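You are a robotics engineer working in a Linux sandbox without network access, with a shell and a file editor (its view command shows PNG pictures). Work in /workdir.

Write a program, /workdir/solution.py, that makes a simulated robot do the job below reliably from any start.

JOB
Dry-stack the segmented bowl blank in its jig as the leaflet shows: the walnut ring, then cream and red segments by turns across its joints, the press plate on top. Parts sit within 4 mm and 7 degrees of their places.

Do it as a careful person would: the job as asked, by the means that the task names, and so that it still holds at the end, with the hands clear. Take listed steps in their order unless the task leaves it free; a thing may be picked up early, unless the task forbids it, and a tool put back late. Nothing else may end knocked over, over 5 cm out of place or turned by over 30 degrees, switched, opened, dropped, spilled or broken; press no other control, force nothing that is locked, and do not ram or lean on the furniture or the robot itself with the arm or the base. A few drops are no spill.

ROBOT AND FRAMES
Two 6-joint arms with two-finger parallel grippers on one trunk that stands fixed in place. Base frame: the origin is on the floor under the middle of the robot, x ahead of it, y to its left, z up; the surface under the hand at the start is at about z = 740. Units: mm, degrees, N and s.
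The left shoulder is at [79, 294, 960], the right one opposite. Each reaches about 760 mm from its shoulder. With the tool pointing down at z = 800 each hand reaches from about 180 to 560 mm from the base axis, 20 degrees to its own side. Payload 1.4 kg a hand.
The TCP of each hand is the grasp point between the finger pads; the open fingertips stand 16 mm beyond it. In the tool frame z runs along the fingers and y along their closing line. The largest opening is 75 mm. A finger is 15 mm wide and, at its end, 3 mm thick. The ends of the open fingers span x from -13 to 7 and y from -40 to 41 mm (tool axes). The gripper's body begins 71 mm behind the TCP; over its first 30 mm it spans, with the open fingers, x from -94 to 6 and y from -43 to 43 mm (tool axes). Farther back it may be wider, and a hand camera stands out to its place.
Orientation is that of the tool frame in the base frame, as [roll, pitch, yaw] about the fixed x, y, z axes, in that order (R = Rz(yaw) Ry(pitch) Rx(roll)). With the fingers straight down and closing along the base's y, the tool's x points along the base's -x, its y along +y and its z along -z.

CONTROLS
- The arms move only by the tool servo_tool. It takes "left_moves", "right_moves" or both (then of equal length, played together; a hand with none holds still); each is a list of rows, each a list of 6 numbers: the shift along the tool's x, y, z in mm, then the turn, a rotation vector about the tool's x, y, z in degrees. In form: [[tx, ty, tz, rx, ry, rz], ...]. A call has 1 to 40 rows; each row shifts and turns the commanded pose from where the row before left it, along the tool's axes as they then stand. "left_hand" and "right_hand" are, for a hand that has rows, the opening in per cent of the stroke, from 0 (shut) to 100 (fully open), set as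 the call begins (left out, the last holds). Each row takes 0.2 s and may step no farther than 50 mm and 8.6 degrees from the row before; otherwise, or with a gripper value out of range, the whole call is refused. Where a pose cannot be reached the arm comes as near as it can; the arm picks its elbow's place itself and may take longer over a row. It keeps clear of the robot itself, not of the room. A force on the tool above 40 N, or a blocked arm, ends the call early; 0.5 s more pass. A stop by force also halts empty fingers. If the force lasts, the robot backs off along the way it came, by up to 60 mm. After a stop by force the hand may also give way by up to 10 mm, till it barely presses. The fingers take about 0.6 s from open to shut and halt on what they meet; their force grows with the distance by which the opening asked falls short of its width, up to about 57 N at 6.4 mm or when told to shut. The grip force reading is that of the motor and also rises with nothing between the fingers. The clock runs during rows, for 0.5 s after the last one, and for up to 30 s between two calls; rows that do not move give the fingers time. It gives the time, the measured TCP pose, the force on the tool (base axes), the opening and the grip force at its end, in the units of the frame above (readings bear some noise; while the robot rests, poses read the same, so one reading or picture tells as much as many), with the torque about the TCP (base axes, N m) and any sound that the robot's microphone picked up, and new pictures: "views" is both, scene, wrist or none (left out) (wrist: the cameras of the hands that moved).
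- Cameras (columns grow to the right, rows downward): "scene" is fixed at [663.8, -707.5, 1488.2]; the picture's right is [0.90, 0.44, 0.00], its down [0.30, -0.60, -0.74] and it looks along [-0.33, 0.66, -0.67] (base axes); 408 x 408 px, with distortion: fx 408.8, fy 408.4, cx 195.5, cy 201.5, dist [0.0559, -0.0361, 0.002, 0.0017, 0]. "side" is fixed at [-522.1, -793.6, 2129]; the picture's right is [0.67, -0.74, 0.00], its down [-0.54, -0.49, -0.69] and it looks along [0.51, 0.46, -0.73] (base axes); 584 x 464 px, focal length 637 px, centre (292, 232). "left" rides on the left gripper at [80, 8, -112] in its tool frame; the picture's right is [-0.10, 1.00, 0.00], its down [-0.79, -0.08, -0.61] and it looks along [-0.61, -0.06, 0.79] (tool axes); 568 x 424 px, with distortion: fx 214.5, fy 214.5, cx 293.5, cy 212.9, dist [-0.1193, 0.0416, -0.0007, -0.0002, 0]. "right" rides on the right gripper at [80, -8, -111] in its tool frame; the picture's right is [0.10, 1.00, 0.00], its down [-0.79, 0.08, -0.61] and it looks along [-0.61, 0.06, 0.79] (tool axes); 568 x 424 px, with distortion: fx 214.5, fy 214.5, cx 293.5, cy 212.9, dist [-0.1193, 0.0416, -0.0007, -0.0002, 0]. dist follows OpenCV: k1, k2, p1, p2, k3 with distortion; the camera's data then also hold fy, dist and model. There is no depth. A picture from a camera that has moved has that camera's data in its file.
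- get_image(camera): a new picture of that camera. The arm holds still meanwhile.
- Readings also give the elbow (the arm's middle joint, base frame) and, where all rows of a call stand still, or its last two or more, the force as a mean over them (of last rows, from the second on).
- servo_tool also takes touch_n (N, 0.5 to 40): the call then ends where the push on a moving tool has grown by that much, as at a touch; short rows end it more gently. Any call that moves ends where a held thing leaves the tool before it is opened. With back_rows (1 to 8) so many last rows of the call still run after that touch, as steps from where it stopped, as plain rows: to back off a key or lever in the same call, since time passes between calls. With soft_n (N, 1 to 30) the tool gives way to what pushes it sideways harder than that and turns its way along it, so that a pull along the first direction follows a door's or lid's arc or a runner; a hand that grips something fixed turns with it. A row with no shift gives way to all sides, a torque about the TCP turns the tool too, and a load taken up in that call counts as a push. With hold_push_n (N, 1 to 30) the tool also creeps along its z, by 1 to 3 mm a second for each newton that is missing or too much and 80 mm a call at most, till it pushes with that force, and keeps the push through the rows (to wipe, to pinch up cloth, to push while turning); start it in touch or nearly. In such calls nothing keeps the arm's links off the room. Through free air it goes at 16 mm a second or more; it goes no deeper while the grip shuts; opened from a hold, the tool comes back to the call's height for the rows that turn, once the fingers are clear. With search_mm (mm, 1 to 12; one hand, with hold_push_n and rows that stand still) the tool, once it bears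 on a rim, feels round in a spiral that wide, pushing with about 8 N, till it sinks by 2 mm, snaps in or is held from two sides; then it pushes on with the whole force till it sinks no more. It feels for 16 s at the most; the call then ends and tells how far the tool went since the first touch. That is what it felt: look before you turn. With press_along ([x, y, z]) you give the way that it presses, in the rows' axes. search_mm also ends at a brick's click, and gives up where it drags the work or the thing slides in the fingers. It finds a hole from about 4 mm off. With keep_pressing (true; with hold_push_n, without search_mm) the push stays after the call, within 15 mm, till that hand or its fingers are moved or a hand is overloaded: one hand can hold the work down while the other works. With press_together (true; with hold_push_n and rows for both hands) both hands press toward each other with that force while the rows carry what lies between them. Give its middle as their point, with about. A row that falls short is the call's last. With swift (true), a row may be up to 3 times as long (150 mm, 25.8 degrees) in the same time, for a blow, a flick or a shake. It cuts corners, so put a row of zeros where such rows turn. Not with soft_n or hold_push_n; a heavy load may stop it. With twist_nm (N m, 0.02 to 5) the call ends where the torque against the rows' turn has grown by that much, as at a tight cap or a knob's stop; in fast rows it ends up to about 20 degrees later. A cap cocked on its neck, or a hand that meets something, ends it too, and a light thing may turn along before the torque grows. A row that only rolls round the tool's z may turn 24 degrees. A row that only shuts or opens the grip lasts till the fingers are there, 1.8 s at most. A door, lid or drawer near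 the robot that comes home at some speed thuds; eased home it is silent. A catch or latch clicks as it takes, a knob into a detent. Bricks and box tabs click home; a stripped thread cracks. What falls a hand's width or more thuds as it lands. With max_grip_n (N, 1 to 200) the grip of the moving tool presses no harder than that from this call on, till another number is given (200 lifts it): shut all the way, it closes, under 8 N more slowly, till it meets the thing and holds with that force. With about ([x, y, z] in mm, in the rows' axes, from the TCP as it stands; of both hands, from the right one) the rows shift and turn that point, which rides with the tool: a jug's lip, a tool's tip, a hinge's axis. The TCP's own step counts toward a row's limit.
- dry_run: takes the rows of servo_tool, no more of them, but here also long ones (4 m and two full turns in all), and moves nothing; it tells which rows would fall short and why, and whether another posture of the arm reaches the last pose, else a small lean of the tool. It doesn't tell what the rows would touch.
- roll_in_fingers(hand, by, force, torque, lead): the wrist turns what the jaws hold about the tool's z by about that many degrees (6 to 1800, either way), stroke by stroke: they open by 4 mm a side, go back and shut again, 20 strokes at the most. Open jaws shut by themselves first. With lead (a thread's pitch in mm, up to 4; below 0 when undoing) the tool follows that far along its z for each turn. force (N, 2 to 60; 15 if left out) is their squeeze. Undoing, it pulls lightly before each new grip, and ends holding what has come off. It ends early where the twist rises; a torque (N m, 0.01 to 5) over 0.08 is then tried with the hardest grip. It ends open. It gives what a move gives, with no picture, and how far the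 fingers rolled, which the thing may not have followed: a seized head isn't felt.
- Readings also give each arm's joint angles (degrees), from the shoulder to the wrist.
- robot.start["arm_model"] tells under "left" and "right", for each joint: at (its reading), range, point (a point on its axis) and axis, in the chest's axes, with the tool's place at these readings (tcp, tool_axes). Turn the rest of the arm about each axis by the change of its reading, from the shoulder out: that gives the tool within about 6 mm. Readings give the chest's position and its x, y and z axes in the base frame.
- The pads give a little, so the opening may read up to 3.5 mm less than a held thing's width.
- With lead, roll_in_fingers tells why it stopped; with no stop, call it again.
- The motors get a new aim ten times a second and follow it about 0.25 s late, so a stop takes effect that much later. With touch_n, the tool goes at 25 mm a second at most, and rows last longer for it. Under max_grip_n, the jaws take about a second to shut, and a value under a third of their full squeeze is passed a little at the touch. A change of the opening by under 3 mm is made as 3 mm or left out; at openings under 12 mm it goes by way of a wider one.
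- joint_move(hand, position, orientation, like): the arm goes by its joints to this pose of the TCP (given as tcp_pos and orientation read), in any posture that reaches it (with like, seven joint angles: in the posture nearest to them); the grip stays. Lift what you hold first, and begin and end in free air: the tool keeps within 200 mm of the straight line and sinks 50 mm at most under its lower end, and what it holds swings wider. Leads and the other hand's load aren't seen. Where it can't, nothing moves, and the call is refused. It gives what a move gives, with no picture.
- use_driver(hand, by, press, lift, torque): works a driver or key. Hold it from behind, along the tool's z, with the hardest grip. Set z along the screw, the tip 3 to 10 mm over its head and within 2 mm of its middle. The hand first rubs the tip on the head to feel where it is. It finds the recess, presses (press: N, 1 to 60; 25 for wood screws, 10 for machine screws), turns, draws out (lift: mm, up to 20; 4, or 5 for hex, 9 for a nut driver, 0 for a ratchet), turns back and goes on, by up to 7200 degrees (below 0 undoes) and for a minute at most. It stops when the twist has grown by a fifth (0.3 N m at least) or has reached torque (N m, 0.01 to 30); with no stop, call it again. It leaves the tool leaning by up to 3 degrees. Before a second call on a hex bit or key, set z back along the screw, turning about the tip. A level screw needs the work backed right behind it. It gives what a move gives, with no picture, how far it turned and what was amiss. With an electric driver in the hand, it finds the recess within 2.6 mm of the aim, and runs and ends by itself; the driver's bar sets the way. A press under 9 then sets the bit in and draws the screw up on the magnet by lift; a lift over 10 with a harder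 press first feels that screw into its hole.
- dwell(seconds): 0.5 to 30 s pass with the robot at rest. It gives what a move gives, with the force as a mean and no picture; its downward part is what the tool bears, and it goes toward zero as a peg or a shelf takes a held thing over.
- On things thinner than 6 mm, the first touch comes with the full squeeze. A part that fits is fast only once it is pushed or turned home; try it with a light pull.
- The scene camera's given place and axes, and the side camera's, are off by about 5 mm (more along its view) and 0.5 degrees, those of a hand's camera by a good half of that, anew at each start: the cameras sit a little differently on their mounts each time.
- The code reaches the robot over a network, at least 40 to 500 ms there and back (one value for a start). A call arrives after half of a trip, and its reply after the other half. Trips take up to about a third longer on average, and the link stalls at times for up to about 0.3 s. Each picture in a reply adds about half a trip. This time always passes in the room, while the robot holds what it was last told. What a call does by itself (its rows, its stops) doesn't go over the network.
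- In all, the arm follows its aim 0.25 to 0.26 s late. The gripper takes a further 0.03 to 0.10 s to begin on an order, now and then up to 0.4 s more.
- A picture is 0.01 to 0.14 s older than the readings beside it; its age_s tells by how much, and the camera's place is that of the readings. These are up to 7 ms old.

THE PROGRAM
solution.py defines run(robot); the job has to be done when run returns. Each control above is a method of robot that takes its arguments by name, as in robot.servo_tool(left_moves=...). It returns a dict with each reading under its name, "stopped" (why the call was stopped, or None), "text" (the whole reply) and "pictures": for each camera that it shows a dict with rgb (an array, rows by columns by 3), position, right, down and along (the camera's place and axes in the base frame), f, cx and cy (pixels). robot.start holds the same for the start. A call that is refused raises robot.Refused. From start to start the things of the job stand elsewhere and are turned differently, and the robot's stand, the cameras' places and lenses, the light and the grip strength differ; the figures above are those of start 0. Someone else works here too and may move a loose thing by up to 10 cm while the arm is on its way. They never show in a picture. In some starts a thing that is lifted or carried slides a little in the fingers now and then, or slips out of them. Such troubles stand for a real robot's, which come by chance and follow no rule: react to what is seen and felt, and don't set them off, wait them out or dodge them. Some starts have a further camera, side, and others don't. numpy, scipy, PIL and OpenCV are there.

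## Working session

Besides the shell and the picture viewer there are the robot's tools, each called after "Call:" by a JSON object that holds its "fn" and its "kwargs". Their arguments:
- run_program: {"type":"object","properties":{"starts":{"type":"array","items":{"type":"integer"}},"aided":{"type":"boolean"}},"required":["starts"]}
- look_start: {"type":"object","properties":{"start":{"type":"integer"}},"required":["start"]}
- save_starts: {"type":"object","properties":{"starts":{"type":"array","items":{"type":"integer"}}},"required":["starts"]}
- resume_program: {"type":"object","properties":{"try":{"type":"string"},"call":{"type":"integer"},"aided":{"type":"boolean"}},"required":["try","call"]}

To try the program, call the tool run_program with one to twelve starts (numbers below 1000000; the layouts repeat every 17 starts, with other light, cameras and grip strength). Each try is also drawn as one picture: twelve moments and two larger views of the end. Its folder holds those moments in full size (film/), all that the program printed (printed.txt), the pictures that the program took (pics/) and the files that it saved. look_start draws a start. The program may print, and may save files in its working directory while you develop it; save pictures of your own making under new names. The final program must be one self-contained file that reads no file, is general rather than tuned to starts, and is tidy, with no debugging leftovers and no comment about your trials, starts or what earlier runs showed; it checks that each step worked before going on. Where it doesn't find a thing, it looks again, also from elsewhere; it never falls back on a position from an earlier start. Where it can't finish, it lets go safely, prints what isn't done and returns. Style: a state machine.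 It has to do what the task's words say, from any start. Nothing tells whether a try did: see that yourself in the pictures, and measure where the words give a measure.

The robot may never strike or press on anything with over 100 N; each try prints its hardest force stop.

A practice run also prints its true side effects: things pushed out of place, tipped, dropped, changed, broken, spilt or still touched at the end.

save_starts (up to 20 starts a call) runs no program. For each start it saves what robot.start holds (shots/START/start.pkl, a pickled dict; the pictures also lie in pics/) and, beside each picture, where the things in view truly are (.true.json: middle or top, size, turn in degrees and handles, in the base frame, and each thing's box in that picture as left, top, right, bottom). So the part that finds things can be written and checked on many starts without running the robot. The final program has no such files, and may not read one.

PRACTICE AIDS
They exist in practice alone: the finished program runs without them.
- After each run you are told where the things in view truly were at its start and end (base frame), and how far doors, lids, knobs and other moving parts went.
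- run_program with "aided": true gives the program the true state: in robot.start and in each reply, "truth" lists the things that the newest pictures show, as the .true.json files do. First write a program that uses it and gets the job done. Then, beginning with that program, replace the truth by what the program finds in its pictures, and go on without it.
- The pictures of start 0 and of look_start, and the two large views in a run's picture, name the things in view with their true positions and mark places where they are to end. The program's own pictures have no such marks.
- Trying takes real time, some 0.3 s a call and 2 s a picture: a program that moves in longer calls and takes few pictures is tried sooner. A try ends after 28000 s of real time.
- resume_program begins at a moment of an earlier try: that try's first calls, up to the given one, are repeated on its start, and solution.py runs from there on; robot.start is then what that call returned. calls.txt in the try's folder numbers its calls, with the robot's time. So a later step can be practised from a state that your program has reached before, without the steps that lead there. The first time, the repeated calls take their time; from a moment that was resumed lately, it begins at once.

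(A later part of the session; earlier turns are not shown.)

```bash
cd /workdir; cat hook.py; for s in 0; do grep -v '^ *$' runs/014_start$s/printed.txt | cut -c1-130 | head -150; done
```

```text
# ======================= development only
import pickle, time as _time
np.set_printoptions(precision=1, suppress=True, linewidth=200)
LOG = []
KIND = {'walnut segment': 'walnut', 'maple segment': 'cream', 'padauk segment': 'red', 'ring jig': 'jig'}
class Recorder:
    def __init__(s, robot):
        s.robot, s.start, s.Refused, s.n, s.truth, s.t, s.state = robot, robot.start, robot.Refused, 0, None, 0, ''
    def __getattr__(s, name):
        def call(**kw):
            s.n += 1
            r = getattr(s.robot, name)(**kw)
            s.t = r.get('time_s', s.t)
            if name == 'get_image':
                s.truth = r.get('truth'); s.rgb = r['pictures'][kw['camera']]['rgb']
            else:
                LOG.append(dict(type='call', n=s.n, name=name, state=s.state, kw=kw, r={k: v for k, v in r.items() if k not in ('pictures', 'truth')}))
            return r
        return call
def _truth_of(rec, kind, pos):
    c = [t for t in rec.truth or [] if KIND.get(t['name']) == kind]
    return min(c, key=lambda t: np.linalg.norm(t['centre'] - pos)) if c else None
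def _belief(job):
    return dict(jig=job.site.jig and job.site.jig.pose.copy(), parts=[(p.kind, p.pose.copy()) for p in job.site.parts], hold=job.hold,
                part=job.site.parts.index(job.move.part) if job.move and job.move.part in job.site.parts else None,
                goal=job.move and job.move.goal())
def _worst(job):
    S = job.site; out = []
    for p in S.parts:
        if S.on_jig(p):
            m = min((step_between(pl, inverse(S.jig.pose) @ p.pose) for pl in STEPS[p.kind]), key=lambda m: np.linalg.norm(m[:3]))
            out.append([np.hypot(*m[:2]), abs(m[2]), np.hypot(*m[3:5]), abs(m[5]) * (p.kind != 'plate')])
    return np.max(out, 0) if out else None
def run(robot):
    rec = Recorder(robot); job = Job(rec)
    look = Arm.look
    def logged_look(arm):
        v = look(arm)
        LOG.append(dict(type='view', n=rec.n, state=rec.state, arm=arm.name, q=arm.q, opening=arm.opening, truth=rec.truth, tool=v.tool, mount=arm.calibration.mount,
                        table=arm.table, jpg=cv2.imencode('.png', rec.rgb)[1], before=_belief(job)))
        return v
    Arm.look = logged_look
    def wrap(name):
        f = getattr(job, name)
        def state():
            rec.state = name; m0 = job.move
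            try: return f()
            finally:
                LOG.append(dict(type='state', name=name, n=rec.n, t=rec.t, after=_belief(job)))
                m = job.move; s = ''
                if name == 'plan' and m and m is not m0:
                    s = f"{m.part.kind} {m.part.position} tilt {m.part.tilt:.0f} {m.arm.name} cost {m.cost:.1f} lean {angle_between(m.grip[:3,2],-Z):.0f} -> {'jig' if m.in_jig else 'spot'} {m.end[:3,3]}"
                if name == 'survey': s = f"{[(k, sum(p.kind == k for p in job.site.parts)) for k in STEPS]} merit {min([p.merit for p in job.site.parts] or [0]):.2f}"
                if name == 'verify': s = f"{job.step} worst {_worst(job)}"
                if name == 'inspect' and m.in_jig: s = f"miss {step_between(np.eye(4), inverse(job.site.jig.pose @ m.end) @ m.part.pose)}"
                if s or name not in ('approach', 'grip', 'carry', 'release', 'fit_segment', 'plan', 'inspect'): print(f'[{rec.n} {rec.t:.0f}s {_time.process_time():.0f}c] {name} {s}', flush=True)
        state.__name__ = name
        setattr(job, name, state)
    for name in ('calibrate survey plan approach grip carry fit_segment fit_plate set_aside release inspect recover draw_jig verify finish').split():
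        if hasattr(job, name): wrap(name)
    for name in ('take_aim', 'track_jig', 'find_again'):
        def wrap2(name, f):
            def g(*a):
                try: return f(*a)
                finally: LOG.append(dict(type=name, n=rec.n, after=_belief(job)))
            setattr(job, name, g)
        wrap2(name, getattr(job, name))
    job.MOST_MOVES = DEV_MOVES or job.MOST_MOVES; job.MOST_MISHAPS = DEV_MISHAPS or job.MOST_MISHAPS
    try: job.run()
    except Exception:
        import traceback; print(traceback.format_exc())
    finally:
        pickle.dump(dict(log=LOG, cal={a.name: (a.calibration.values, a.calibration.given_mount) for a in job.arms},
                         start={k: v for k, v in robot.start.items()}), open('log.pkl', 'wb'))
        print(' ' * 3000)
[28 74s 17c] calibrate 
[53 133s 51c] survey [('walnut', 8), ('cream', 4), ('red', 4), ('plate', 1)] merit 0.74
[53 133s 52c] plan walnut [330.3 394.4 758.4] tilt 1 left cost 1.1 lean 0 -> jig [-0.  45.9  9. ]
[84 214s 54c] inspect miss [ 0.8  0.6  0.  -0.  -0.   0.4]
[84 214s 54c] plan walnut [515.8 283.3 758.4] tilt 1 left cost 1.1 lean 0 -> jig [-32.5  32.5   9. ]
[107 256s 56c] inspect miss [-0.2 -1.4 -0.   0.   0.   1.8]
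[107 256s 56c] plan walnut [442.6 303.8 758.4] tilt 1 left cost 1.1 lean 0 -> jig [-45.9   0.    9. ]
[137 309s 58c] inspect miss [-0.4 -1.8 -0.   0.  -0.   0.2]
[137 309s 59c] plan walnut [319.8 512.2 758.4] tilt 0 left cost 1.2 lean 0 -> jig [32.5 32.5  9. ]
[172 373s 61c] inspect miss [-0.8  0.1 -0.1 -0.1  0.1 -0.1]
inspect: a part in the jig is not where it was
[173 377s 61c] recover 
[198 431s 102c] survey [('walnut', 8), ('cream', 4), ('red', 4), ('plate', 1)] merit 0.76
[198 431s 102c] plan walnut [440.4 109.9 775.7] tilt 0 left cost 2.7 lean 10 -> jig [45.9  0.   9. ]
[237 523s 105c] inspect miss [ 0.2  1.   0.1  0.  -0.1 -0.2]
[237 523s 105c] plan walnut [369.7 388.3 758.4] tilt 1 left cost 1.1 lean 0 -> jig [-0.  45.9  9. ]
[273 582s 108c] inspect miss [ 0.5  0.5  0.1 -0.  -0.1 -0.3]
[273 582s 108c] plan walnut [392.1 303.7 758.4] tilt 1 left cost 1.4 lean 10 -> jig [-32.5 -32.5   9. ]
[310 644s 110c] inspect miss [ 0.2  0.7 -0.   0.   0.  -0.4]
[310 644s 110c] plan walnut [383.  510.6 758.4] tilt 0 left cost 1.4 lean 10 -> jig [  0.  -45.9   9. ]
[341 698s 112c] inspect miss [ 1.6 -0.2 -0.1 -0.1 -0.  -0.1]
[341 698s 112c] plan walnut [428.8  25.2 781.3] tilt 0 right cost 1.1 lean 0 -> jig [-32.5 -32.5   9. ]
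[372 755s 115c] inspect miss [-0.2 -1.3 -0.   0.   0.   0.2]
[372 755s 115c] plan walnut [480.2 108.8 775.3] tilt 0 left cost 1.6 lean 0 -> jig [32.5 32.5  9. ]
[409 818s 117c] inspect miss [ 0.4  0.7 -0.  -0.   0.  -0.3]
[409 818s 121c] plan walnut [409.3  55.4 782.6] tilt 0 left cost 0.3 lean 0 -> spot [334.   34.  749.4]
[423 851s 121c] set_aside 
[427 858s 122c] plan walnut [442.3 106.3 781. ] tilt 25 left cost 3.4 lean 10 -> jig [ 0.  45.9  9. ]
grip: the fingers do not hold the walnut part
[435 880s 122c] recover 
[485 1025s 252c] survey [('walnut', 8), ('cream', 4), ('red', 4), ('plate', 1)] merit 0.76
[485 1025s 252c] plan walnut [413.7  85.  778.8] tilt 1 left cost 1.7 lean 10 -> jig [-32.5  32.5   9. ]
[521 1108s 254c] inspect miss [-1.  -2.4 -0.  -0.  -0.   0.5]
[521 1108s 254c] plan walnut [318.  264.6 758.4] tilt 1 left cost 1.3 lean 0 -> jig [-45.9   0.    9. ]
[559 1171s 257c] inspect miss [-0.4  0.5 -0.1 -0.  -0.1 -0.5]
[559 1171s 257c] plan walnut [442.6 109.1 781.8] tilt 20 left cost 1.4 lean 10 -> jig [-0.  45.9  9. ]
grip: the fingers do not hold the walnut part
[568 1192s 257c] recover 
[618 1338s 388c] survey [('walnut', 8), ('cream', 4), ('red', 4), ('plate', 1)] merit 0.76
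[618 1338s 392c] plan walnut [442.7 104.4 778.6] tilt 0 left cost 1.1 lean 0 -> spot [367.  -26.  749.4]
[622 1376s 396c] plan walnut [432.8  24.4 775.4] tilt 0 left cost 1.4 lean 10 -> spot [367.  -26.  749.4]
[636 1407s 397c] set_aside 
[640 1413s 397c] plan walnut [444.1 103.8 775.9] tilt 0 left cost 2.1 lean 10 -> jig [-0.  45.9  9. ]
[671 1460s 399c] inspect miss [ 1.2  0.5  0.1  0.  -0.1  0.3]
[671 1460s 399c] plan walnut [334.2  34.  749.4] tilt 0 right cost 1.1 lean 0 -> jig [-32.5 -32.5   9. ]
[698 1515s 403c] inspect miss [-1.5  1.2 -0.   0.   0.  -0. ]
[698 1515s 406c] plan walnut [412.4  49.7 786.3] tilt 0 left cost 0.0 lean 0 -> spot [295.   76.  749.4]
[716 1563s 407c] set_aside 
[720 1569s 407c] plan walnut [411.   82.2 774.8] tilt 1 left cost 1.9 lean 0 -> jig [-32.5  32.5   9. ]
[724 1575s 408c] plan walnut [293.5  77.5 750.1] tilt 0 left cost 1.1 lean 0 -> jig [-45.9   0.    9. ]
[749 1617s 411c] inspect miss [-1.5  0.2 -0.1 -0.  -0.2 -0. ]
[749 1617s 411c] plan walnut [416.8  88.7 778.1] tilt 15 left cost 2.6 lean 0 -> jig [-32.5  32.5   9. ]
[753 1625s 411c] plan walnut [372.7 -25.6 750.6] tilt 0 left cost 1.5 lean 0 -> jig [ 32.5 -32.5   9. ]
[783 1678s 413c] inspect miss [-0.7  0.8 -0.1 -0.1  0.  -0.3]
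[783 1678s 414c] plan walnut [431.3  25.4 783.1] tilt 19 right cost 1.4 lean 0 -> jig [-32.5 -32.5   9. ]
fit_segment: the part does not go down into its place
[814 1732s 415c] recover 
[819 1748s 415c] set_aside 
[848 1808s 449c] survey [('walnut', 8), ('cream', 4), ('red', 4), ('plate', 1)] merit 0.76
[848 1808s 449c] plan walnut [365.  -19.6 749.4] tilt 0 right cost 1.7 lean 10 -> jig [-32.5 -32.5   9. ]
[881 1897s 452c] inspect miss [-0.8 -0.9  0.  -0.  -0.  -0.1]
[881 1897s 455c] plan walnut [481.5 100.  790.6] tilt 1 left cost 0.3 lean 10 -> spot [331.   46.  749.4]
[902 1946s 456c] set_aside 
[906 1952s 459c] plan walnut [414.5  49.  790. ] tilt 0 left cost 0.0 lean 0 -> spot [304.  -17.  749.4]
[910 1962s 463c] plan walnut [409.2  56.5 782. ] tilt 0 right cost 0.5 lean 0 -> spot [304.  -17.  749.4]
[924 2004s 463c] set_aside 
[928 2010s 464c] plan walnut [495.7  43.1 780.2] tilt 0 left cost 1.5 lean 0 -> jig [32.5 32.5  9. ]
[956 2066s 466c] inspect miss [-4.1 -1.4  8.1 -0.1 -0.1  0.4]
[956 2066s 466c] plan walnut [474.1 105.1 784. ] tilt 0 left cost 1.9 lean 10 -> jig [32.5 32.5  9. ]
fit_segment: the part does not go down into its place
[1013 2138s 467c] recover 
[1018 2152s 467c] set_aside 
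[1047 2216s 503c] survey [('walnut', 8), ('cream', 4), ('red', 4), ('plate', 1)] merit 0.76
[1047 2216s 504c] plan walnut [499.2  74.1 775.2] tilt 0 left cost 2.5 lean 10 -> jig [45.9 -0.   9. ]
[1080 2299s 505c] inspect miss [-1.4  0.5  0.  -0.  -0.1  0.7]
[1080 2299s 506c] plan walnut [307.  -18.5 749.4] tilt 0 left cost 1.2 lean 0 -> jig [32.5 32.5  9. ]
[1113 2353s 507c] inspect miss [-0.4  0.6 -0.  -0.   0.  -0.5]
[1113 2353s 507c] plan walnut [268.8  81.9 749.4] tilt 1 left cost 1.3 lean 0 -> jig [-45.9  -0.    9. ]
[1145 2407s 509c] inspect miss [-0.2  0.2 -0.   0.  -0.  -0.2]
[1145 2407s 510c] plan walnut [332.6  47.7 749.4] tilt 0 left cost 1.6 lean 0 -> jig [ 32.5 -32.5   9. ]
[1181 2467s 513c] inspect miss [-7.8 -0.7 17.8 -0.1  0.1  0.1]
[1181 2467s 517c] plan walnut [497.3  47.5 793.4] tilt 0 left cost 0.7 lean 0 -> spot [367.  -26.  749.4]
[1197 2516s 518c] set_aside 
[1201 2522s 518c] plan walnut [411.7  91.2 778.6] tilt 33 left cost 8.6 lean 30 -> jig [-32.5  32.5   9. ]
[1206 2536s 519c] plan walnut [366.9 -25.2 752.4] tilt 0 left cost 2.0 lean 10 -> jig [ 32.5 -32.5   9. ]
[1233 2584s 521c] inspect miss [-0.2  0.9  0.   0.  -0.   0. ]
[1233 2584s 521c] plan walnut [479.1 103.6 783.1] tilt 21 left cost 1.7 lean 10 -> jig [32.5 32.5  9. ]
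[1237 2594s 522c] plan walnut [470.7 112.7 784.6] tilt 0 left cost 3.1 lean 0 -> jig [32.5 32.5  9. ]
grip: the fingers do not hold the walnut part
[1246 2611s 522c] recover 
[1271 2665s 553c] survey [('walnut', 8), ('cream', 4), ('red', 4), ('plate', 1)] merit 0.73
[1273 2700s 554c] verify walnut worst [1.7 0.1 0.1 1.1]
[1298 2758s 586c] survey [('walnut', 8), ('cream', 4), ('red', 4), ('plate', 1)] merit 0.73
[1300 2793s 588c] verify walnut worst [ 2.5 10.7 26.7  4.8]
not done: 2 x walnut not in place
not done: 4 x cream not in place
not done: 4 x red not in place
not done: 1 x plate not in place
[1301 2803s 588c] finish 
```

```bash
cd /workdir; cat src/20_vision.py src/25_finding.py
```

```text
# ---------------------------------------------------------------- pictures

WORKPLACE = np.array([[130.0, -560.0], [720.0, 700.0]])
CELL = 3.0
GRID = np.dstack(np.meshgrid(*(np.arange(low, high, CELL) for low, high in WORKPLACE.T), indexing='ij'))
FAINT_EDGE = 0.07


def ramp(value, start, end):
    return np.clip((value - start) / (end - start), 0, 1)


def disc(radius):
    return cv2.getStructuringElement(cv2.MORPH_ELLIPSE, (2 * radius + 1,) * 2)


class Lens:
    def __init__(self, picture):
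        self.focal = np.array([picture['f'], picture.get('fy', picture['f'])])
        self.centre = np.array([picture['cx'], picture['cy']])
        self.distortion = np.array(picture.get('dist', np.zeros(5)), float)
        self.height, self.width = picture['rgb'].shape[:2]
        pixels = np.dstack(np.meshgrid(np.arange(self.width), np.arange(self.height)))
        flat = (pixels - self.centre) / self.focal
        for _ in range(30):
            flat += 0.6 * (pixels - self.pixels(np.dstack([flat, np.ones(flat.shape[:2])]))) / self.focal
        self.rays = np.dstack([flat, np.ones(flat.shape[:2])])

    def pixels(self, points):
        """Where points, given in the camera's frame, show."""
        x, y = np.moveaxis(points[..., :2] / np.maximum(points[..., 2:], 1e-3), -1, 0).clip(-3, 3)
        k1, k2, p1, p2, k3 = self.distortion
        r = x * x + y * y
        gain = 1 + r * (k1 + r * (k2 + r * k3))
        return self.centre + self.focal * np.stack([x * gain + 2 * p1 * x * y + p2 * (r + 2 * x * x),
                                                    y * gain + p1 * (r + 2 * y * y) + 2 * p2 * x * y], -1)


def sample(image, pixels):
    """The image's values at fractional pixel places."""
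    flat = pixels.reshape(len(pixels), -1, 2).astype(np.float32)
    values = cv2.remap(image, flat, None, cv2.INTER_LINEAR, borderMode=cv2.BORDER_REPLICATE)
    return values.reshape(pixels.shape[:-1] + image.shape[2:])


class View:
    """A hand camera's picture, with the camera's place and how well each pixel matches each tint."""

    def __init__(self, rgb, lens, tool, mount, opening, table):
        self.lens, self.tool, self.table = lens, tool, table
        self.pose = tool @ mount
        self.eye = self.pose[:3, 3]
        self.image = np.log(rgb.astype(np.float32) + 12)
        hand = np.zeros(rgb.shape[:2], np.uint8)
        for solid in finger_solids(opening) + PALM:
            outline = lens.pixels(carry(inverse(mount), solid)).clip(-2000, 2000)
            cv2.fillConvexPoly(hand, cv2.convexHull(outline.round().astype(np.int32)), 1)
        self.unobstructed = cv2.dilate(hand, disc(3)) == 0
        self.unobstructed[:3] = self.unobstructed[-3:] = False
        self.unobstructed[:, :3] = self.unobstructed[:, -3:] = False
        self.rays = (lens.rays @ self.pose[:3, :3].T).astype(np.float32)
        ground = self.eye[:2] + self.rays[..., :2] * ((self.eye[2] - table) / np.maximum(-self.rays[..., 2:], 1e-3))
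        self.workplace = self.unobstructed & np.all((ground > WORKPLACE[0]) & (ground < WORKPLACE[1]), -1)
        self.tints = self.classify()
        self.blurred = {}

    def classify(self):
        """Colours are taken relative to the table's wood, which cancels light and colour cast."""
        r, g, b = cv2.split(cv2.GaussianBlur(self.image, (0, 0), 0.7))
        redness, yellowness, light = r - g, g - b, g
        wood = self.workplace & (r - b > 0.3) & (r - b < 1.0) & (redness < 0.4) & (redness > 0.05) & (light > 4.3)
        if wood.sum() < 200:
            wood = self.unobstructed
        redness, yellowness, light = (channel - np.median(channel[wood]) for channel in (redness, yellowness, light))
        hue = redness + yellowness
        print_strokes = cv2.morphologyEx(light, cv2.MORPH_BLACKHAT, disc(4))
        return {
            'fence': ramp(redness, 0.08, 0.2) * ramp(yellowness, 0.02, 0.15) * ramp(light, -1.0, -0.7),
            'white': ramp(yellowness, -0.17, -0.23) * ramp(light, 0.0, 0.2),
            'tray': ramp(redness, -0.12, -0.18) * ramp(light, 0.2, 0.0) * ramp(light, -1.2, -0.9),
            'walnut': ramp(redness, -0.06, 0.0) * ramp(redness, 0.35, 0.25) * ramp(light, 0.2, 0.0) * np.maximum(
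                ramp(redness - yellowness, 0.06, 0.13), ramp(light, -0.7, -1.0) * ramp(redness, 0.0, 0.06)),
            'red': ramp(redness, 0.25, 0.4) * ramp(redness - yellowness, 0.2, 0.4),
            'cream': ramp(hue, -0.05, -0.11) * ramp(hue - 0.15 * light, -0.5, -0.4) * ramp(yellowness, -0.22, -0.17)
            * ramp(light, -1.0, -0.7) * ramp(print_strokes, 0.2, 0.1),
            'plate': ramp(light, -0.05, 0.3) * ramp(hue, -0.22, -0.14),
            'table': ramp(np.hypot(redness, yellowness), 0.09, 0.05) * ramp(np.abs(light), 0.6, 0.45),
            'plain': np.zeros_like(light),
        }

    def project(self, points):
        return self.lens.pixels((points - self.eye) @ self.pose[:3, :3])

    def shows(self, pixels):
        column, row = np.moveaxis(pixels.round().astype(int), -1, 0)
        return self.unobstructed[row.clip(0, self.lens.height - 1), column.clip(0, self.lens.width - 1)]

    def shows_all(self, points):
        return ((points - self.eye) @ self.pose[:3, 2]).min() > 10 and self.shows(self.project(points)).all()

    def overhead(self, layer, height):
        """A layer of the picture as seen from above on a level plane, and where that is in view."""
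        points = np.dstack([GRID, np.full(GRID.shape[:2], height)])
        pixels = self.project(points)
        return sample(layer, pixels), self.shows(pixels) & (unit(points - self.eye) @ self.pose[:3, 2] > 0.4)

    def smooth(self, name, blur):
        """A tint, or for 'edges' the tensor of the colour gradients, blurred."""
        if (name, blur) not in self.blurred:
            if name == 'edges':
                dx, dy = (cv2.Sobel(self.image, -1, *order, scale=1 / 8) for order in ((1, 0), (0, 1)))
                layer = np.dstack([(dx * dx).sum(-1), (2 * dx * dy).sum(-1), (dy * dy).sum(-1)])
                layer /= layer[..., :1] + layer[..., 2:] + FAINT_EDGE ** 2
            else:
                layer = self.tints[name].astype(np.float32)
            self.blurred[name, blur] = cv2.GaussianBlur(layer, (0, 0), blur)
        return self.blurred[name, blur]


# ----------------------------------------------------------- shape fitting

class Outline:
    """The pieces of a shape's edges that a view shows, and how they move when its pose does."""

    def __init__(self, view, shape, pose, others):
        eye = carry(inverse(pose), view.eye)
        sight = eye - shape.points
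        scale = view.lens.focal[0] / np.linalg.norm(sight, axis=1)
        facing = np.stack([(unit(sight) * n).sum(1) for n in (shape.normals, shape.others)])
        breadth = facing * shape.spans * scale
        border = facing.min(0) <= 0
        chosen = np.flatnonzero((facing.max(0) > 0) & (border | (breadth.min(0) > 3)))
        points = carry(pose, shape.points[chosen])
        keep = view.shows(view.project(points))
        if len(shape.solids) > 1:
            keep &= ~shape.hides(shape.points[chosen], eye, -0.7)
        for other in others:
            back = inverse(other.pose)
            keep &= ~other.shape.hides(carry(back, points), carry(back, view.eye), 0.5)
        chosen, points = chosen[keep], points[keep]
        self.count = len(chosen)
        self.border, self.tints = border[chosen], shape.tints[chosen]
        self.pixels = view.project(points)
        gradient = np.stack([view.project(points + 0.1 * axis) - self.pixels for axis in (X, Y, Z)], -1) / 0.1
        self.along = unit(np.einsum('nij,nj->ni', gradient, shape.tangents[chosen] @ pose[:3, :3].T))
        outward = np.einsum('nij,nj->ni', gradient, (shape.normals + shape.others)[chosen] @ pose[:3, :3].T)
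        self.across = self.along[:, ::-1] * [-1, 1]
        self.across *= np.where((self.across * outward).sum(1) < 0, -1, 1)[:, None]
        arms = np.radians(points - pose[:3, 3])
        self.motion = np.concatenate([gradient, np.cross(arms[:, None], gradient)], -1)
        narrow = breadth.max(0)[chosen]
        self.noise = 0.35 + np.where(narrow < 3, 0.6 * narrow, 0)

    def match(self, view, steps, blur):
        """For each trial step of the pose, how well edges and tints agree with the picture."""
        pixels = self.pixels[:, None] + np.einsum('nik,sk->nsi', self.motion, steps)
        x, y = self.across.T
        tensor = sample(view.smooth('edges', blur), pixels)
        score = np.einsum('nsk,nk->ns', tensor, np.c_[x * x, x * y, y * y] - 0.25 * np.array([1, 0, 1]))
        gap = (1 + blur) * self.across[:, None]
        for tint in set(self.tints):
            these = (self.tints == tint) & self.border
            if these.any():
                layer = view.smooth(tint, blur)
                score[these] += sample(layer, (pixels - gap)[these]) - sample(layer, (pixels + gap)[these])
        return score.mean(0)

    def offsets(self, view, reach):
        """How far across each piece the best edge of the picture lies, and how clear it is."""
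        places = np.arange(-reach - 1.0, reach + 1.1, 0.25)
        pixels = (self.pixels[:, None, None] + places[:, None, None] * self.across[:, None, None]
                  + np.array([-1.5, -0.5, 0.5, 1.5])[:, None] * self.along[:, None, None])
        profile = sample(view.image, pixels).mean(2)
        profile = np.exp(profile / 2)
        strength = np.linalg.norm(profile[:, 6:] - profile[:, :-6], axis=-1) / profile.mean((1, 2))[:, None] / 0.75
        before, here, after = strength[:, :-2], strength[:, 1:-1], strength[:, 2:]
        places = places[4:-4]
        worth = (here >= before) * (here > after) * here / (here + 2 * FAINT_EDGE) * np.exp(-(places / reach) ** 2)
        best = (np.arange(self.count), worth.argmax(1))
        curve = np.minimum(before[best] - 2 * here[best] + after[best], -1e-6)
        offset = places[best[1]] + 0.125 * np.clip((before[best] - after[best]) / curve, -2, 2)
        return offset, ramp(here[best], 0.4 * FAINT_EDGE, 1.5 * FAINT_EDGE) * (worth[best] > 0)


class Fit:
    def __init__(self, pose, covariance, support=0.0, count=0, information=None):
        self.pose, self.covariance, self.information = pose, covariance, information
        self.support, self.count = support, count


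FEWEST_PIECES = 8
TRIALS = np.random.default_rng(0).standard_normal((500, 6))
TRIALS = np.vstack([np.zeros(6), TRIALS, -TRIALS])


def search(view, shape, prior, covariance, others=()):
    """A rough pose: the best of many drawn round the prior one, in ever narrower rounds."""
    pose, scatter, stiffness = prior, covariance, np.linalg.inv(covariance)
    for _ in range(6):
        outline = Outline(view, shape, pose, others)
        if outline.count < FEWEST_PIECES:
            break
        width = np.sqrt(np.einsum('nik,kl,nil->', outline.motion, scatter, outline.motion) / outline.count / 2)
        steps = TRIALS @ np.linalg.cholesky(scatter).T
        total = steps + step_between(prior, pose)
        score = (outline.match(view, steps, 3.0 if width > 6 else 1.6 if width > 2.5 else 0.8)
                 - 0.008 * np.einsum('sk,kl,sl->s', total, stiffness, total))
        best = steps[np.argsort(-score)[:30]]
        pose, scatter = moved(pose, best[:10].mean(0)), np.cov(best.T) + 0.05 * scatter
        if width < 1.5:
            break
    return pose


def refine(view, shape, pose, prior, covariance, others=()):
    """Draws the shape's edges onto the picture's and weighs that against the prior pose."""
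    stiffness = np.linalg.inv(covariance)
    for reach in (3.0, 2.5, 2.0, 1.5, 1.5):
        outline = Outline(view, shape, pose, others)
        if outline.count < FEWEST_PIECES:
            return Fit(prior, covariance, count=outline.count)
        offset, clearness = outline.offsets(view, reach)
        rows = np.einsum('ni,nik->nk', outline.across, outline.motion)
        pull, step = stiffness @ step_between(pose, prior), np.zeros(6)
        for _ in range(3):
            miss = offset - rows @ step
            weight = clearness / outline.noise ** 2 / (1 + (miss / (0.4 * reach)) ** 2) ** 2
            information = rows.T @ (rows * weight[:, None])
            step = np.linalg.solve(information + stiffness, rows.T @ (weight * offset) + pull)
        pose = moved(pose, step)
    support = np.mean(clearness * ramp(np.abs(miss) / outline.noise, 3.5, 1.5))
    return Fit(pose, np.linalg.inv(information + stiffness), support, outline.count, information)


def locate(view, shape, prior, covariance, others=()):
    return refine(view, shape, search(view, shape, prior, covariance, others), prior, covariance, others)


# ---------------------------------------------------------- finding things

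class Thing:
    def __init__(self, kind, pose, merit=0.0, shape=None):
        self.kind, self.pose, self.merit = kind, pose, merit
        self.shape = shape or SHAPES[kind]

    @property
    def position(self):
        return self.pose[:3, 3]

    @property
    def tilt(self):
        return angle_between(self.pose[:3, 2], Z)

    @property
    def corners(self):
        return carry(self.pose, self.shape.corners)

    def distance(self, points):
        return self.shape.distance(carry(inverse(self.pose), points))

    def gap(self, point):
        """The level distance from its middle to a point."""
        return np.hypot(*(self.position - point)[:2])


def silhouette(view, solids):
    mask = np.zeros(view.unobstructed.shape, np.uint8)
    for corners in solids:
        if ((corners - view.eye) @ view.pose[:3, 2]).min() > 10:
            cv2.fillConvexPoly(mask, cv2.convexHull((16 * view.project(corners)).astype(np.int32)), 1, shift=4)
    return mask


def resting_turns():
    """The ways in which a segment may lie: flat, propped on something, or upright."""
    rests = [np.eye(4), turn(90 * X), turn(-90 * X), turn(90 * X) @ turn(112.5 * Z)]
    rests += [turn(tilt * direction(axis)) for tilt in (17, 30) for axis in range(0, 360, 45)]
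    return np.array([turn(yaw * Z) @ rest for rest in rests for yaw in range(0, 360, 10)])


RESTING_TURNS = resting_turns()
LIES_FLAT = RESTING_TURNS[:, 2, 2] > 0.999
COMPASS = np.array([direction(angle)[:2] for angle in range(0, 360, 15)])
SEGMENT_FACES = np.array([[3, 2, 1, 0], [4, 5, 6, 7], [0, 1, 5, 4], [1, 2, 6, 5], [2, 3, 7, 6], [3, 0, 4, 7]])
CONVINCING, SURE = 0.6, 0.8


def distinct(poses, count, apart=22):
    """The first few poses that differ from all before them."""
    chosen = []
    for pose in poses:
        if len(chosen) < count and all(np.linalg.norm(step_between(other, pose)) > apart for other in chosen):
            chosen.append(pose)
    return chosen


def patches(mask):
    """The separate patches of a mask that are large enough to be of a segment."""
    count, labels, stats, _ = cv2.connectedComponentsWithStats(
        cv2.morphologyEx(mask.astype(np.uint8), cv2.MORPH_OPEN, disc(3)), connectivity=4)
    return [(labels == label).astype(np.uint8) for label in range(1, count)
            if 100 < stats[label, cv2.CC_STAT_AREA] < 20000]


def matching_poses(view, patch, corners, height):
    """The resting poses in which the outline of these corners best matches that of the patch."""
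    rays = view.rays[patch > cv2.erode(patch, disc(1))]
    sight = unit(unit(rays).mean(0))
    centre = view.eye + sight * (height - view.eye[2]) / sight[2]
    across = unit(np.cross(sight, view.pose[:3, 1]))
    screen = np.array([across, np.cross(sight, across)])

    def extents(lines):
        flat = lines @ screen.T * (np.linalg.norm(centre - view.eye) / (lines @ sight))[..., None]
        return (flat @ COMPASS.T).max(-2)

    miss = extents(rays) - extents(centre + corners - view.eye)
    offsets = 2 * miss @ COMPASS / len(COMPASS)
    miss -= offsets @ COMPASS.T
    cost = np.hypot(miss.std(1), 0.35 * miss.mean(1)) - 0.5 * LIES_FLAT
    lines = centre + offsets @ screen - view.eye
    places = view.eye + lines * (height - view.eye[2]) / lines[:, 2:]
    return distinct([shift(places[best]) @ RESTING_TURNS[best] for best in np.argsort(cost)[:60]
                     if cost[best] < min(3.2, cost.min() + 1.2)], 5)


def face_normals(faces):
    return unit(np.cross(faces[..., 2, :] - faces[..., 0, :], faces[..., 3, :] - faces[..., 1, :]))


def resting_corners(kind):
    return np.einsum('bij,cj->bci', RESTING_TURNS[:, :3, :3], SHAPES[kind].corners)


def poses_by_outline(view, kind, patch, height):
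    return matching_poses(view, patch, resting_corners(kind), height)


def poses_by_top(view, kind, patch, height):
    """Takes each plain region of the patch for a segment's upper face."""
    faces = resting_corners(kind)[:, SEGMENT_FACES]
    tops = faces[np.arange(len(faces)), face_normals(faces)[..., 2].argmax(1)]
    plain = view.smooth('edges', 0.8) @ [1, 0, 1] < 0.4
    return [pose for region in patches(patch & plain)
            for pose in matching_poses(view, cv2.dilate(region, disc(2)), tops, height)]


def poses_by_sweep(view, kind, patch, height):
    """The poses of a flat segment, anywhere on the patch, whose top best matches the picture's edges."""
    rays = view.rays[cv2.erode(patch, disc(3)) > 0]
    places = view.eye + rays * (height + THICKNESS / 2 - view.eye[2]) / rays[:, 2:]
    centres = np.unique((places / 3).round(), axis=0) * [3, 3, 0] + height * Z
    if not 0 < len(centres) < 700:
        return []
    shape, turns = SHAPES[kind], RESTING_TURNS[LIES_FLAT]
    upper = shape.points[:, 2] > THICKNESS / 2 - 0.1
    points, tangents = (np.einsum('bij,pj->bpi', turns[:, :3, :3], v[upper]) for v in (shape.points, shape.tangents))
    middle = centres.mean(0) + points
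    x, y = np.moveaxis(unit(view.project(middle + tangents) - view.project(middle)), -1, 0)
    tensor = sample(view.smooth('edges', 1.6), view.project(centres[:, None, None] + points))
    score = np.einsum('cbpk,bpk->cb', tensor, np.dstack([y * y - 0.25, -x * y, x * x - 0.25]))
    ranking = zip(*np.unravel_index(np.argsort(-score, axis=None)[:80], score.shape))
    return distinct([shift(centres[c]) @ turns[b] for c, b in ranking], 4)


def judge(view, kind, fit, others):
    """The part as fitted, with a merit for how well its edges and its colour explain the picture."""
    if kind == 'plate':
        return judge_plate(view, fit)
    segment = Thing(kind, fit.pose if fit.pose[2, 2] >= 0 else fit.pose @ turn(180 * Y))
    faces = segment.corners[SEGMENT_FACES]
    top, body = (silhouette(view, [part]) for part in (faces[face_normals(faces)[:, 2].argmax()], segment.corners))
    in_front = [thing.corners for thing in others if thing.kind == kind or thing.position[2] > segment.position[2] + 9]
    open_to_view = view.unobstructed & (silhouette(view, in_front) == 0)
    inside = (3 * cv2.erode(top, disc(1)) + cv2.erode(body, disc(1))) * open_to_view
    around = (cv2.dilate(body, disc(4)) > cv2.dilate(body, disc(1))) & open_to_view
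    if inside.sum() > 40 and around.any():
        tint = view.tints[kind]
        colour = ramp(np.average(tint, weights=inside), 0.2, 0.92) - 0.3 * tint[around].mean()
        sunk = view.table - segment.corners[:, 2].min()
        segment.merit = fit.support * colour - 0.07 * ramp(segment.tilt, 4, 10) - 0.3 * ramp(sunk, 6, 14)
    return segment


def lie_doubt(pose, level, height):
    """How far a segment may be off this pose; one that seems to lie flat is taken to."""
    tilt = 0.7 if pose[2, 2] > 0.997 else 5.0
    return spread(level, level, height, tilt, tilt, 6)


def try_pose(view, kind, pose, known):
    sight = (pose[:3, 3] - view.eye) / (pose[2, 3] - view.eye[2])
    doubt = lie_doubt(pose, 2, 1)
    doubt[:3, :3] += 6 ** 2 * np.outer(sight, sight)
    return judge(view, kind, locate(view, SHAPES[kind], pose, doubt, known), known)


def guess_segments(view, kind, known, heights, near=None):
    """Every fair reading of the patches of one colour as segments, but for the known things."""
    mask = (view.tints[kind] > 0.5) & view.workplace
    mask &= cv2.dilate(silhouette(view, [thing.corners for thing in known if thing.kind == kind]), disc(2)) == 0
    if near is not None:
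        mask &= silhouette(view, [near + box((-45, -45, -15), (45, 45, 15))]) > 0
    guesses = []
    for patch in patches(mask):
        patch = cv2.dilate(patch, disc(3)) & mask
        for method, height in itertools.product((poses_by_outline, poses_by_top, poses_by_sweep), heights):
            if cv2.erode(patch, disc(3)).sum() > 20:
                tried = [try_pose(view, kind, pose, known) for pose in method(view, kind, patch, height)]
                guesses += [guess for guess in tried if guess.merit > CONVINCING]
                explained = silhouette(view, [guess.corners for guess in tried if guess.merit > SURE])
                patch = patch & (cv2.dilate(explained, disc(2)) == 0)
    return [guess for guess in guesses if near is None or guess.gap(near) < 30]


def cross_check(views, guess, known):
    """The guess refined by all the views that show its place well; its merit is their mean."""
    pose, doubt, merits = guess.pose, lie_doubt(guess.pose, 4, 4), []
    for view in sorted(views, key=lambda view: np.linalg.norm(view.eye - guess.position)):
        if len(merits) < 4 and view.shows_all(guess.corners):
            fit = locate(view, guess.shape, pose, doubt, known)
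            merits.append(judge(view, guess.kind, fit, known).merit)
            if merits[-1] > CONVINCING:
                pose, doubt = fit.pose, fit.covariance + lie_doubt(pose, 4, 4) / 9
    return Thing(guess.kind, pose, np.maximum([guess.merit, *merits], 0.35).mean())


def find_segments(views, kind, known, heights):
    """The segments of one kind that the views agree on, the surest first."""
    guesses = [guess for view in views for guess in guess_segments(view, kind, known, heights)]
    guesses.sort(key=lambda guess: -guess.merit)
    poses, found = distinct([guess.pose for guess in guesses], 60, 16), []
    guesses = [guess for guess in guesses if any(guess.pose is pose for pose in poses)]
    for segment in sorted((cross_check(views, guess, known) for guess in guesses), key=lambda found: -found.merit):
        if segment.merit > CONVINCING and all(other.distance(segment.position) > 7.5 for other in [*known, *found]):
            found.append(segment)
    return found


KERNEL = CELL * np.dstack(np.meshgrid(*[np.arange(-36, 37)] * 2, indexing='ij'))
KERNEL_RADIUS = np.linalg.norm(KERNEL, axis=-1)


def ring_mean(layer, seen, inner, outer, weights=1.0):
    """For each cell, the layer's mean on a ring about it; what isn't seen counts for a little against."""
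    ring = (KERNEL_RADIUS >= inner) & (KERNEL_RADIUS <= outer)
    total, share = (cv2.filter2D(image.astype(np.float32), -1, (kernel / ring.sum()).astype(np.float32),
                                 borderType=cv2.BORDER_CONSTANT)
                    for image, kernel in ((layer * seen, ring * weights), (seen, ring)))
    return total / (share + 0.25)


def peaks(score, count=3):
    for _ in range(count):
        place = GRID[np.unravel_index(score.argmax(), score.shape)]
        yield place
        score = np.where(np.linalg.norm(GRID - place, axis=-1) < 40, score.min(), score)


def find_jig(view, yaw=0.0, load=()):
    """The fit of the jig wherever it stands, turned as near to `yaw` as may be; `load` rides on it."""
    floor = view.table + JIG_HEIGHT
    fence, seen = view.overhead(view.tints['fence'], floor + FENCE_HEIGHT)
    white, _ = view.overhead(view.tints['white'], floor)
    score = ring_mean(fence, seen, 57, 72) + ring_mean(white, seen, 72, 84) - ring_mean(white, seen, 92, 106)
    fits = []
    for place, extra in itertools.product(peaks(score), (0, -15, 15)):
        pose = shift([*place, floor]) @ turn((yaw + extra) * Z)
        others = [Thing(thing.kind, pose @ thing.pose) for thing in load]
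        fits.append(locate(view, SHAPES['jig'], pose, spread(8, 8, 8, 3, 3, 6), others))
    best = max(fits, key=lambda fit: fit.support * min(fit.count, 90))
    if best.support < 0.7 or best.count < 45:
        return None
    best.pose = best.pose @ turn(-45 * round(step_between(turn(yaw * Z), best.pose)[5] / 45) * Z)
    return best


def judge_plate(view, fit):
    top = view.project(carry(fit.pose, np.array([42 * direction(a) + PLATE_HEIGHT * Z for a in range(0, 360, 10)])))
    shown = view.shows(top)
    colour = sample(view.tints['plate'], top)[shown].mean() if fit.count > 30 and shown.any() else 0.0
    return Thing('plate', fit.pose, fit.support * ramp(colour, 0.0, 0.5))


def find_plates(views):
    """The plate, found by its round edge, as a list of one or none."""
    guesses = []
    for view in views:
        height = view.table + TRAY_HEIGHT
        light, seen = view.overhead(cv2.GaussianBlur(view.image.mean(-1), (0, 0), 1), height + PLATE_HEIGHT)
        slope = np.dstack(np.gradient(light))
        slope /= np.linalg.norm(slope, axis=-1, keepdims=True) + 0.04
        score = -sum(ring_mean(slope[..., k], seen, 56, 64, unit(KERNEL)[..., k]) for k in (0, 1))
        for place in peaks(score):
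            fit = locate(view, SHAPES['plate'], shift([*place, height]), spread(5, 5, 5, 2, 2, 0.1))
            guesses.append((judge_plate(view, fit), fit.count))
    plate = max(guesses, key=lambda guess: guess[0].merit * min(guess[1], 80))[0]
    return [plate] if plate.merit > CONVINCING else []


class Ground:
    """A map of the trays, and of how much level room there is at each place on them or on the table."""

    def __init__(self, views, table):
        self.table = table
        grey, bare = (self.vote(views, tint, height) for tint, height in (('tray', TRAY_HEIGHT), ('table', 0)))
        for operation, radius in ((cv2.MORPH_OPEN, 1), (cv2.MORPH_CLOSE, 12), (cv2.MORPH_OPEN, 14)):
            grey = cv2.morphologyEx(grey, operation, disc(radius))
        trays = np.zeros_like(grey)
        for contour in cv2.findContours(grey, cv2.RETR_EXTERNAL, cv2.CHAIN_APPROX_SIMPLE)[0]:
            cv2.fillConvexPoly(trays, cv2.boxPoints(cv2.minAreaRect(contour)).round().astype(np.int32), 1)
        self.tray = cv2.dilate(trays, disc(2))
        levels = (cv2.medianBlur(bare, 5) * (1 - self.tray), cv2.erode(trays, disc(1)))
        self.room = CELL * np.max([cv2.distanceTransform(level, cv2.DIST_L2, 5) for level in levels], axis=0)

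    def vote(self, views, tint, height):
        votes = 0.0
        for view in views:
            layer, seen = view.overhead(view.tints[tint], self.table + height)
            votes += seen * (layer - 0.5) / (np.sum((GRID - view.eye[:2]) ** 2, -1) + 200 ** 2) ** 2
        return (votes > 0).astype(np.uint8)

    def distance(self, points):
        cells = ((points[..., :2] - WORKPLACE[0]) / CELL).round().astype(int).clip(0, np.array(self.tray.shape) - 1)
        return points[..., 2] - self.table - TRAY_HEIGHT * self.tray[cells[..., 0], cells[..., 1]]
```

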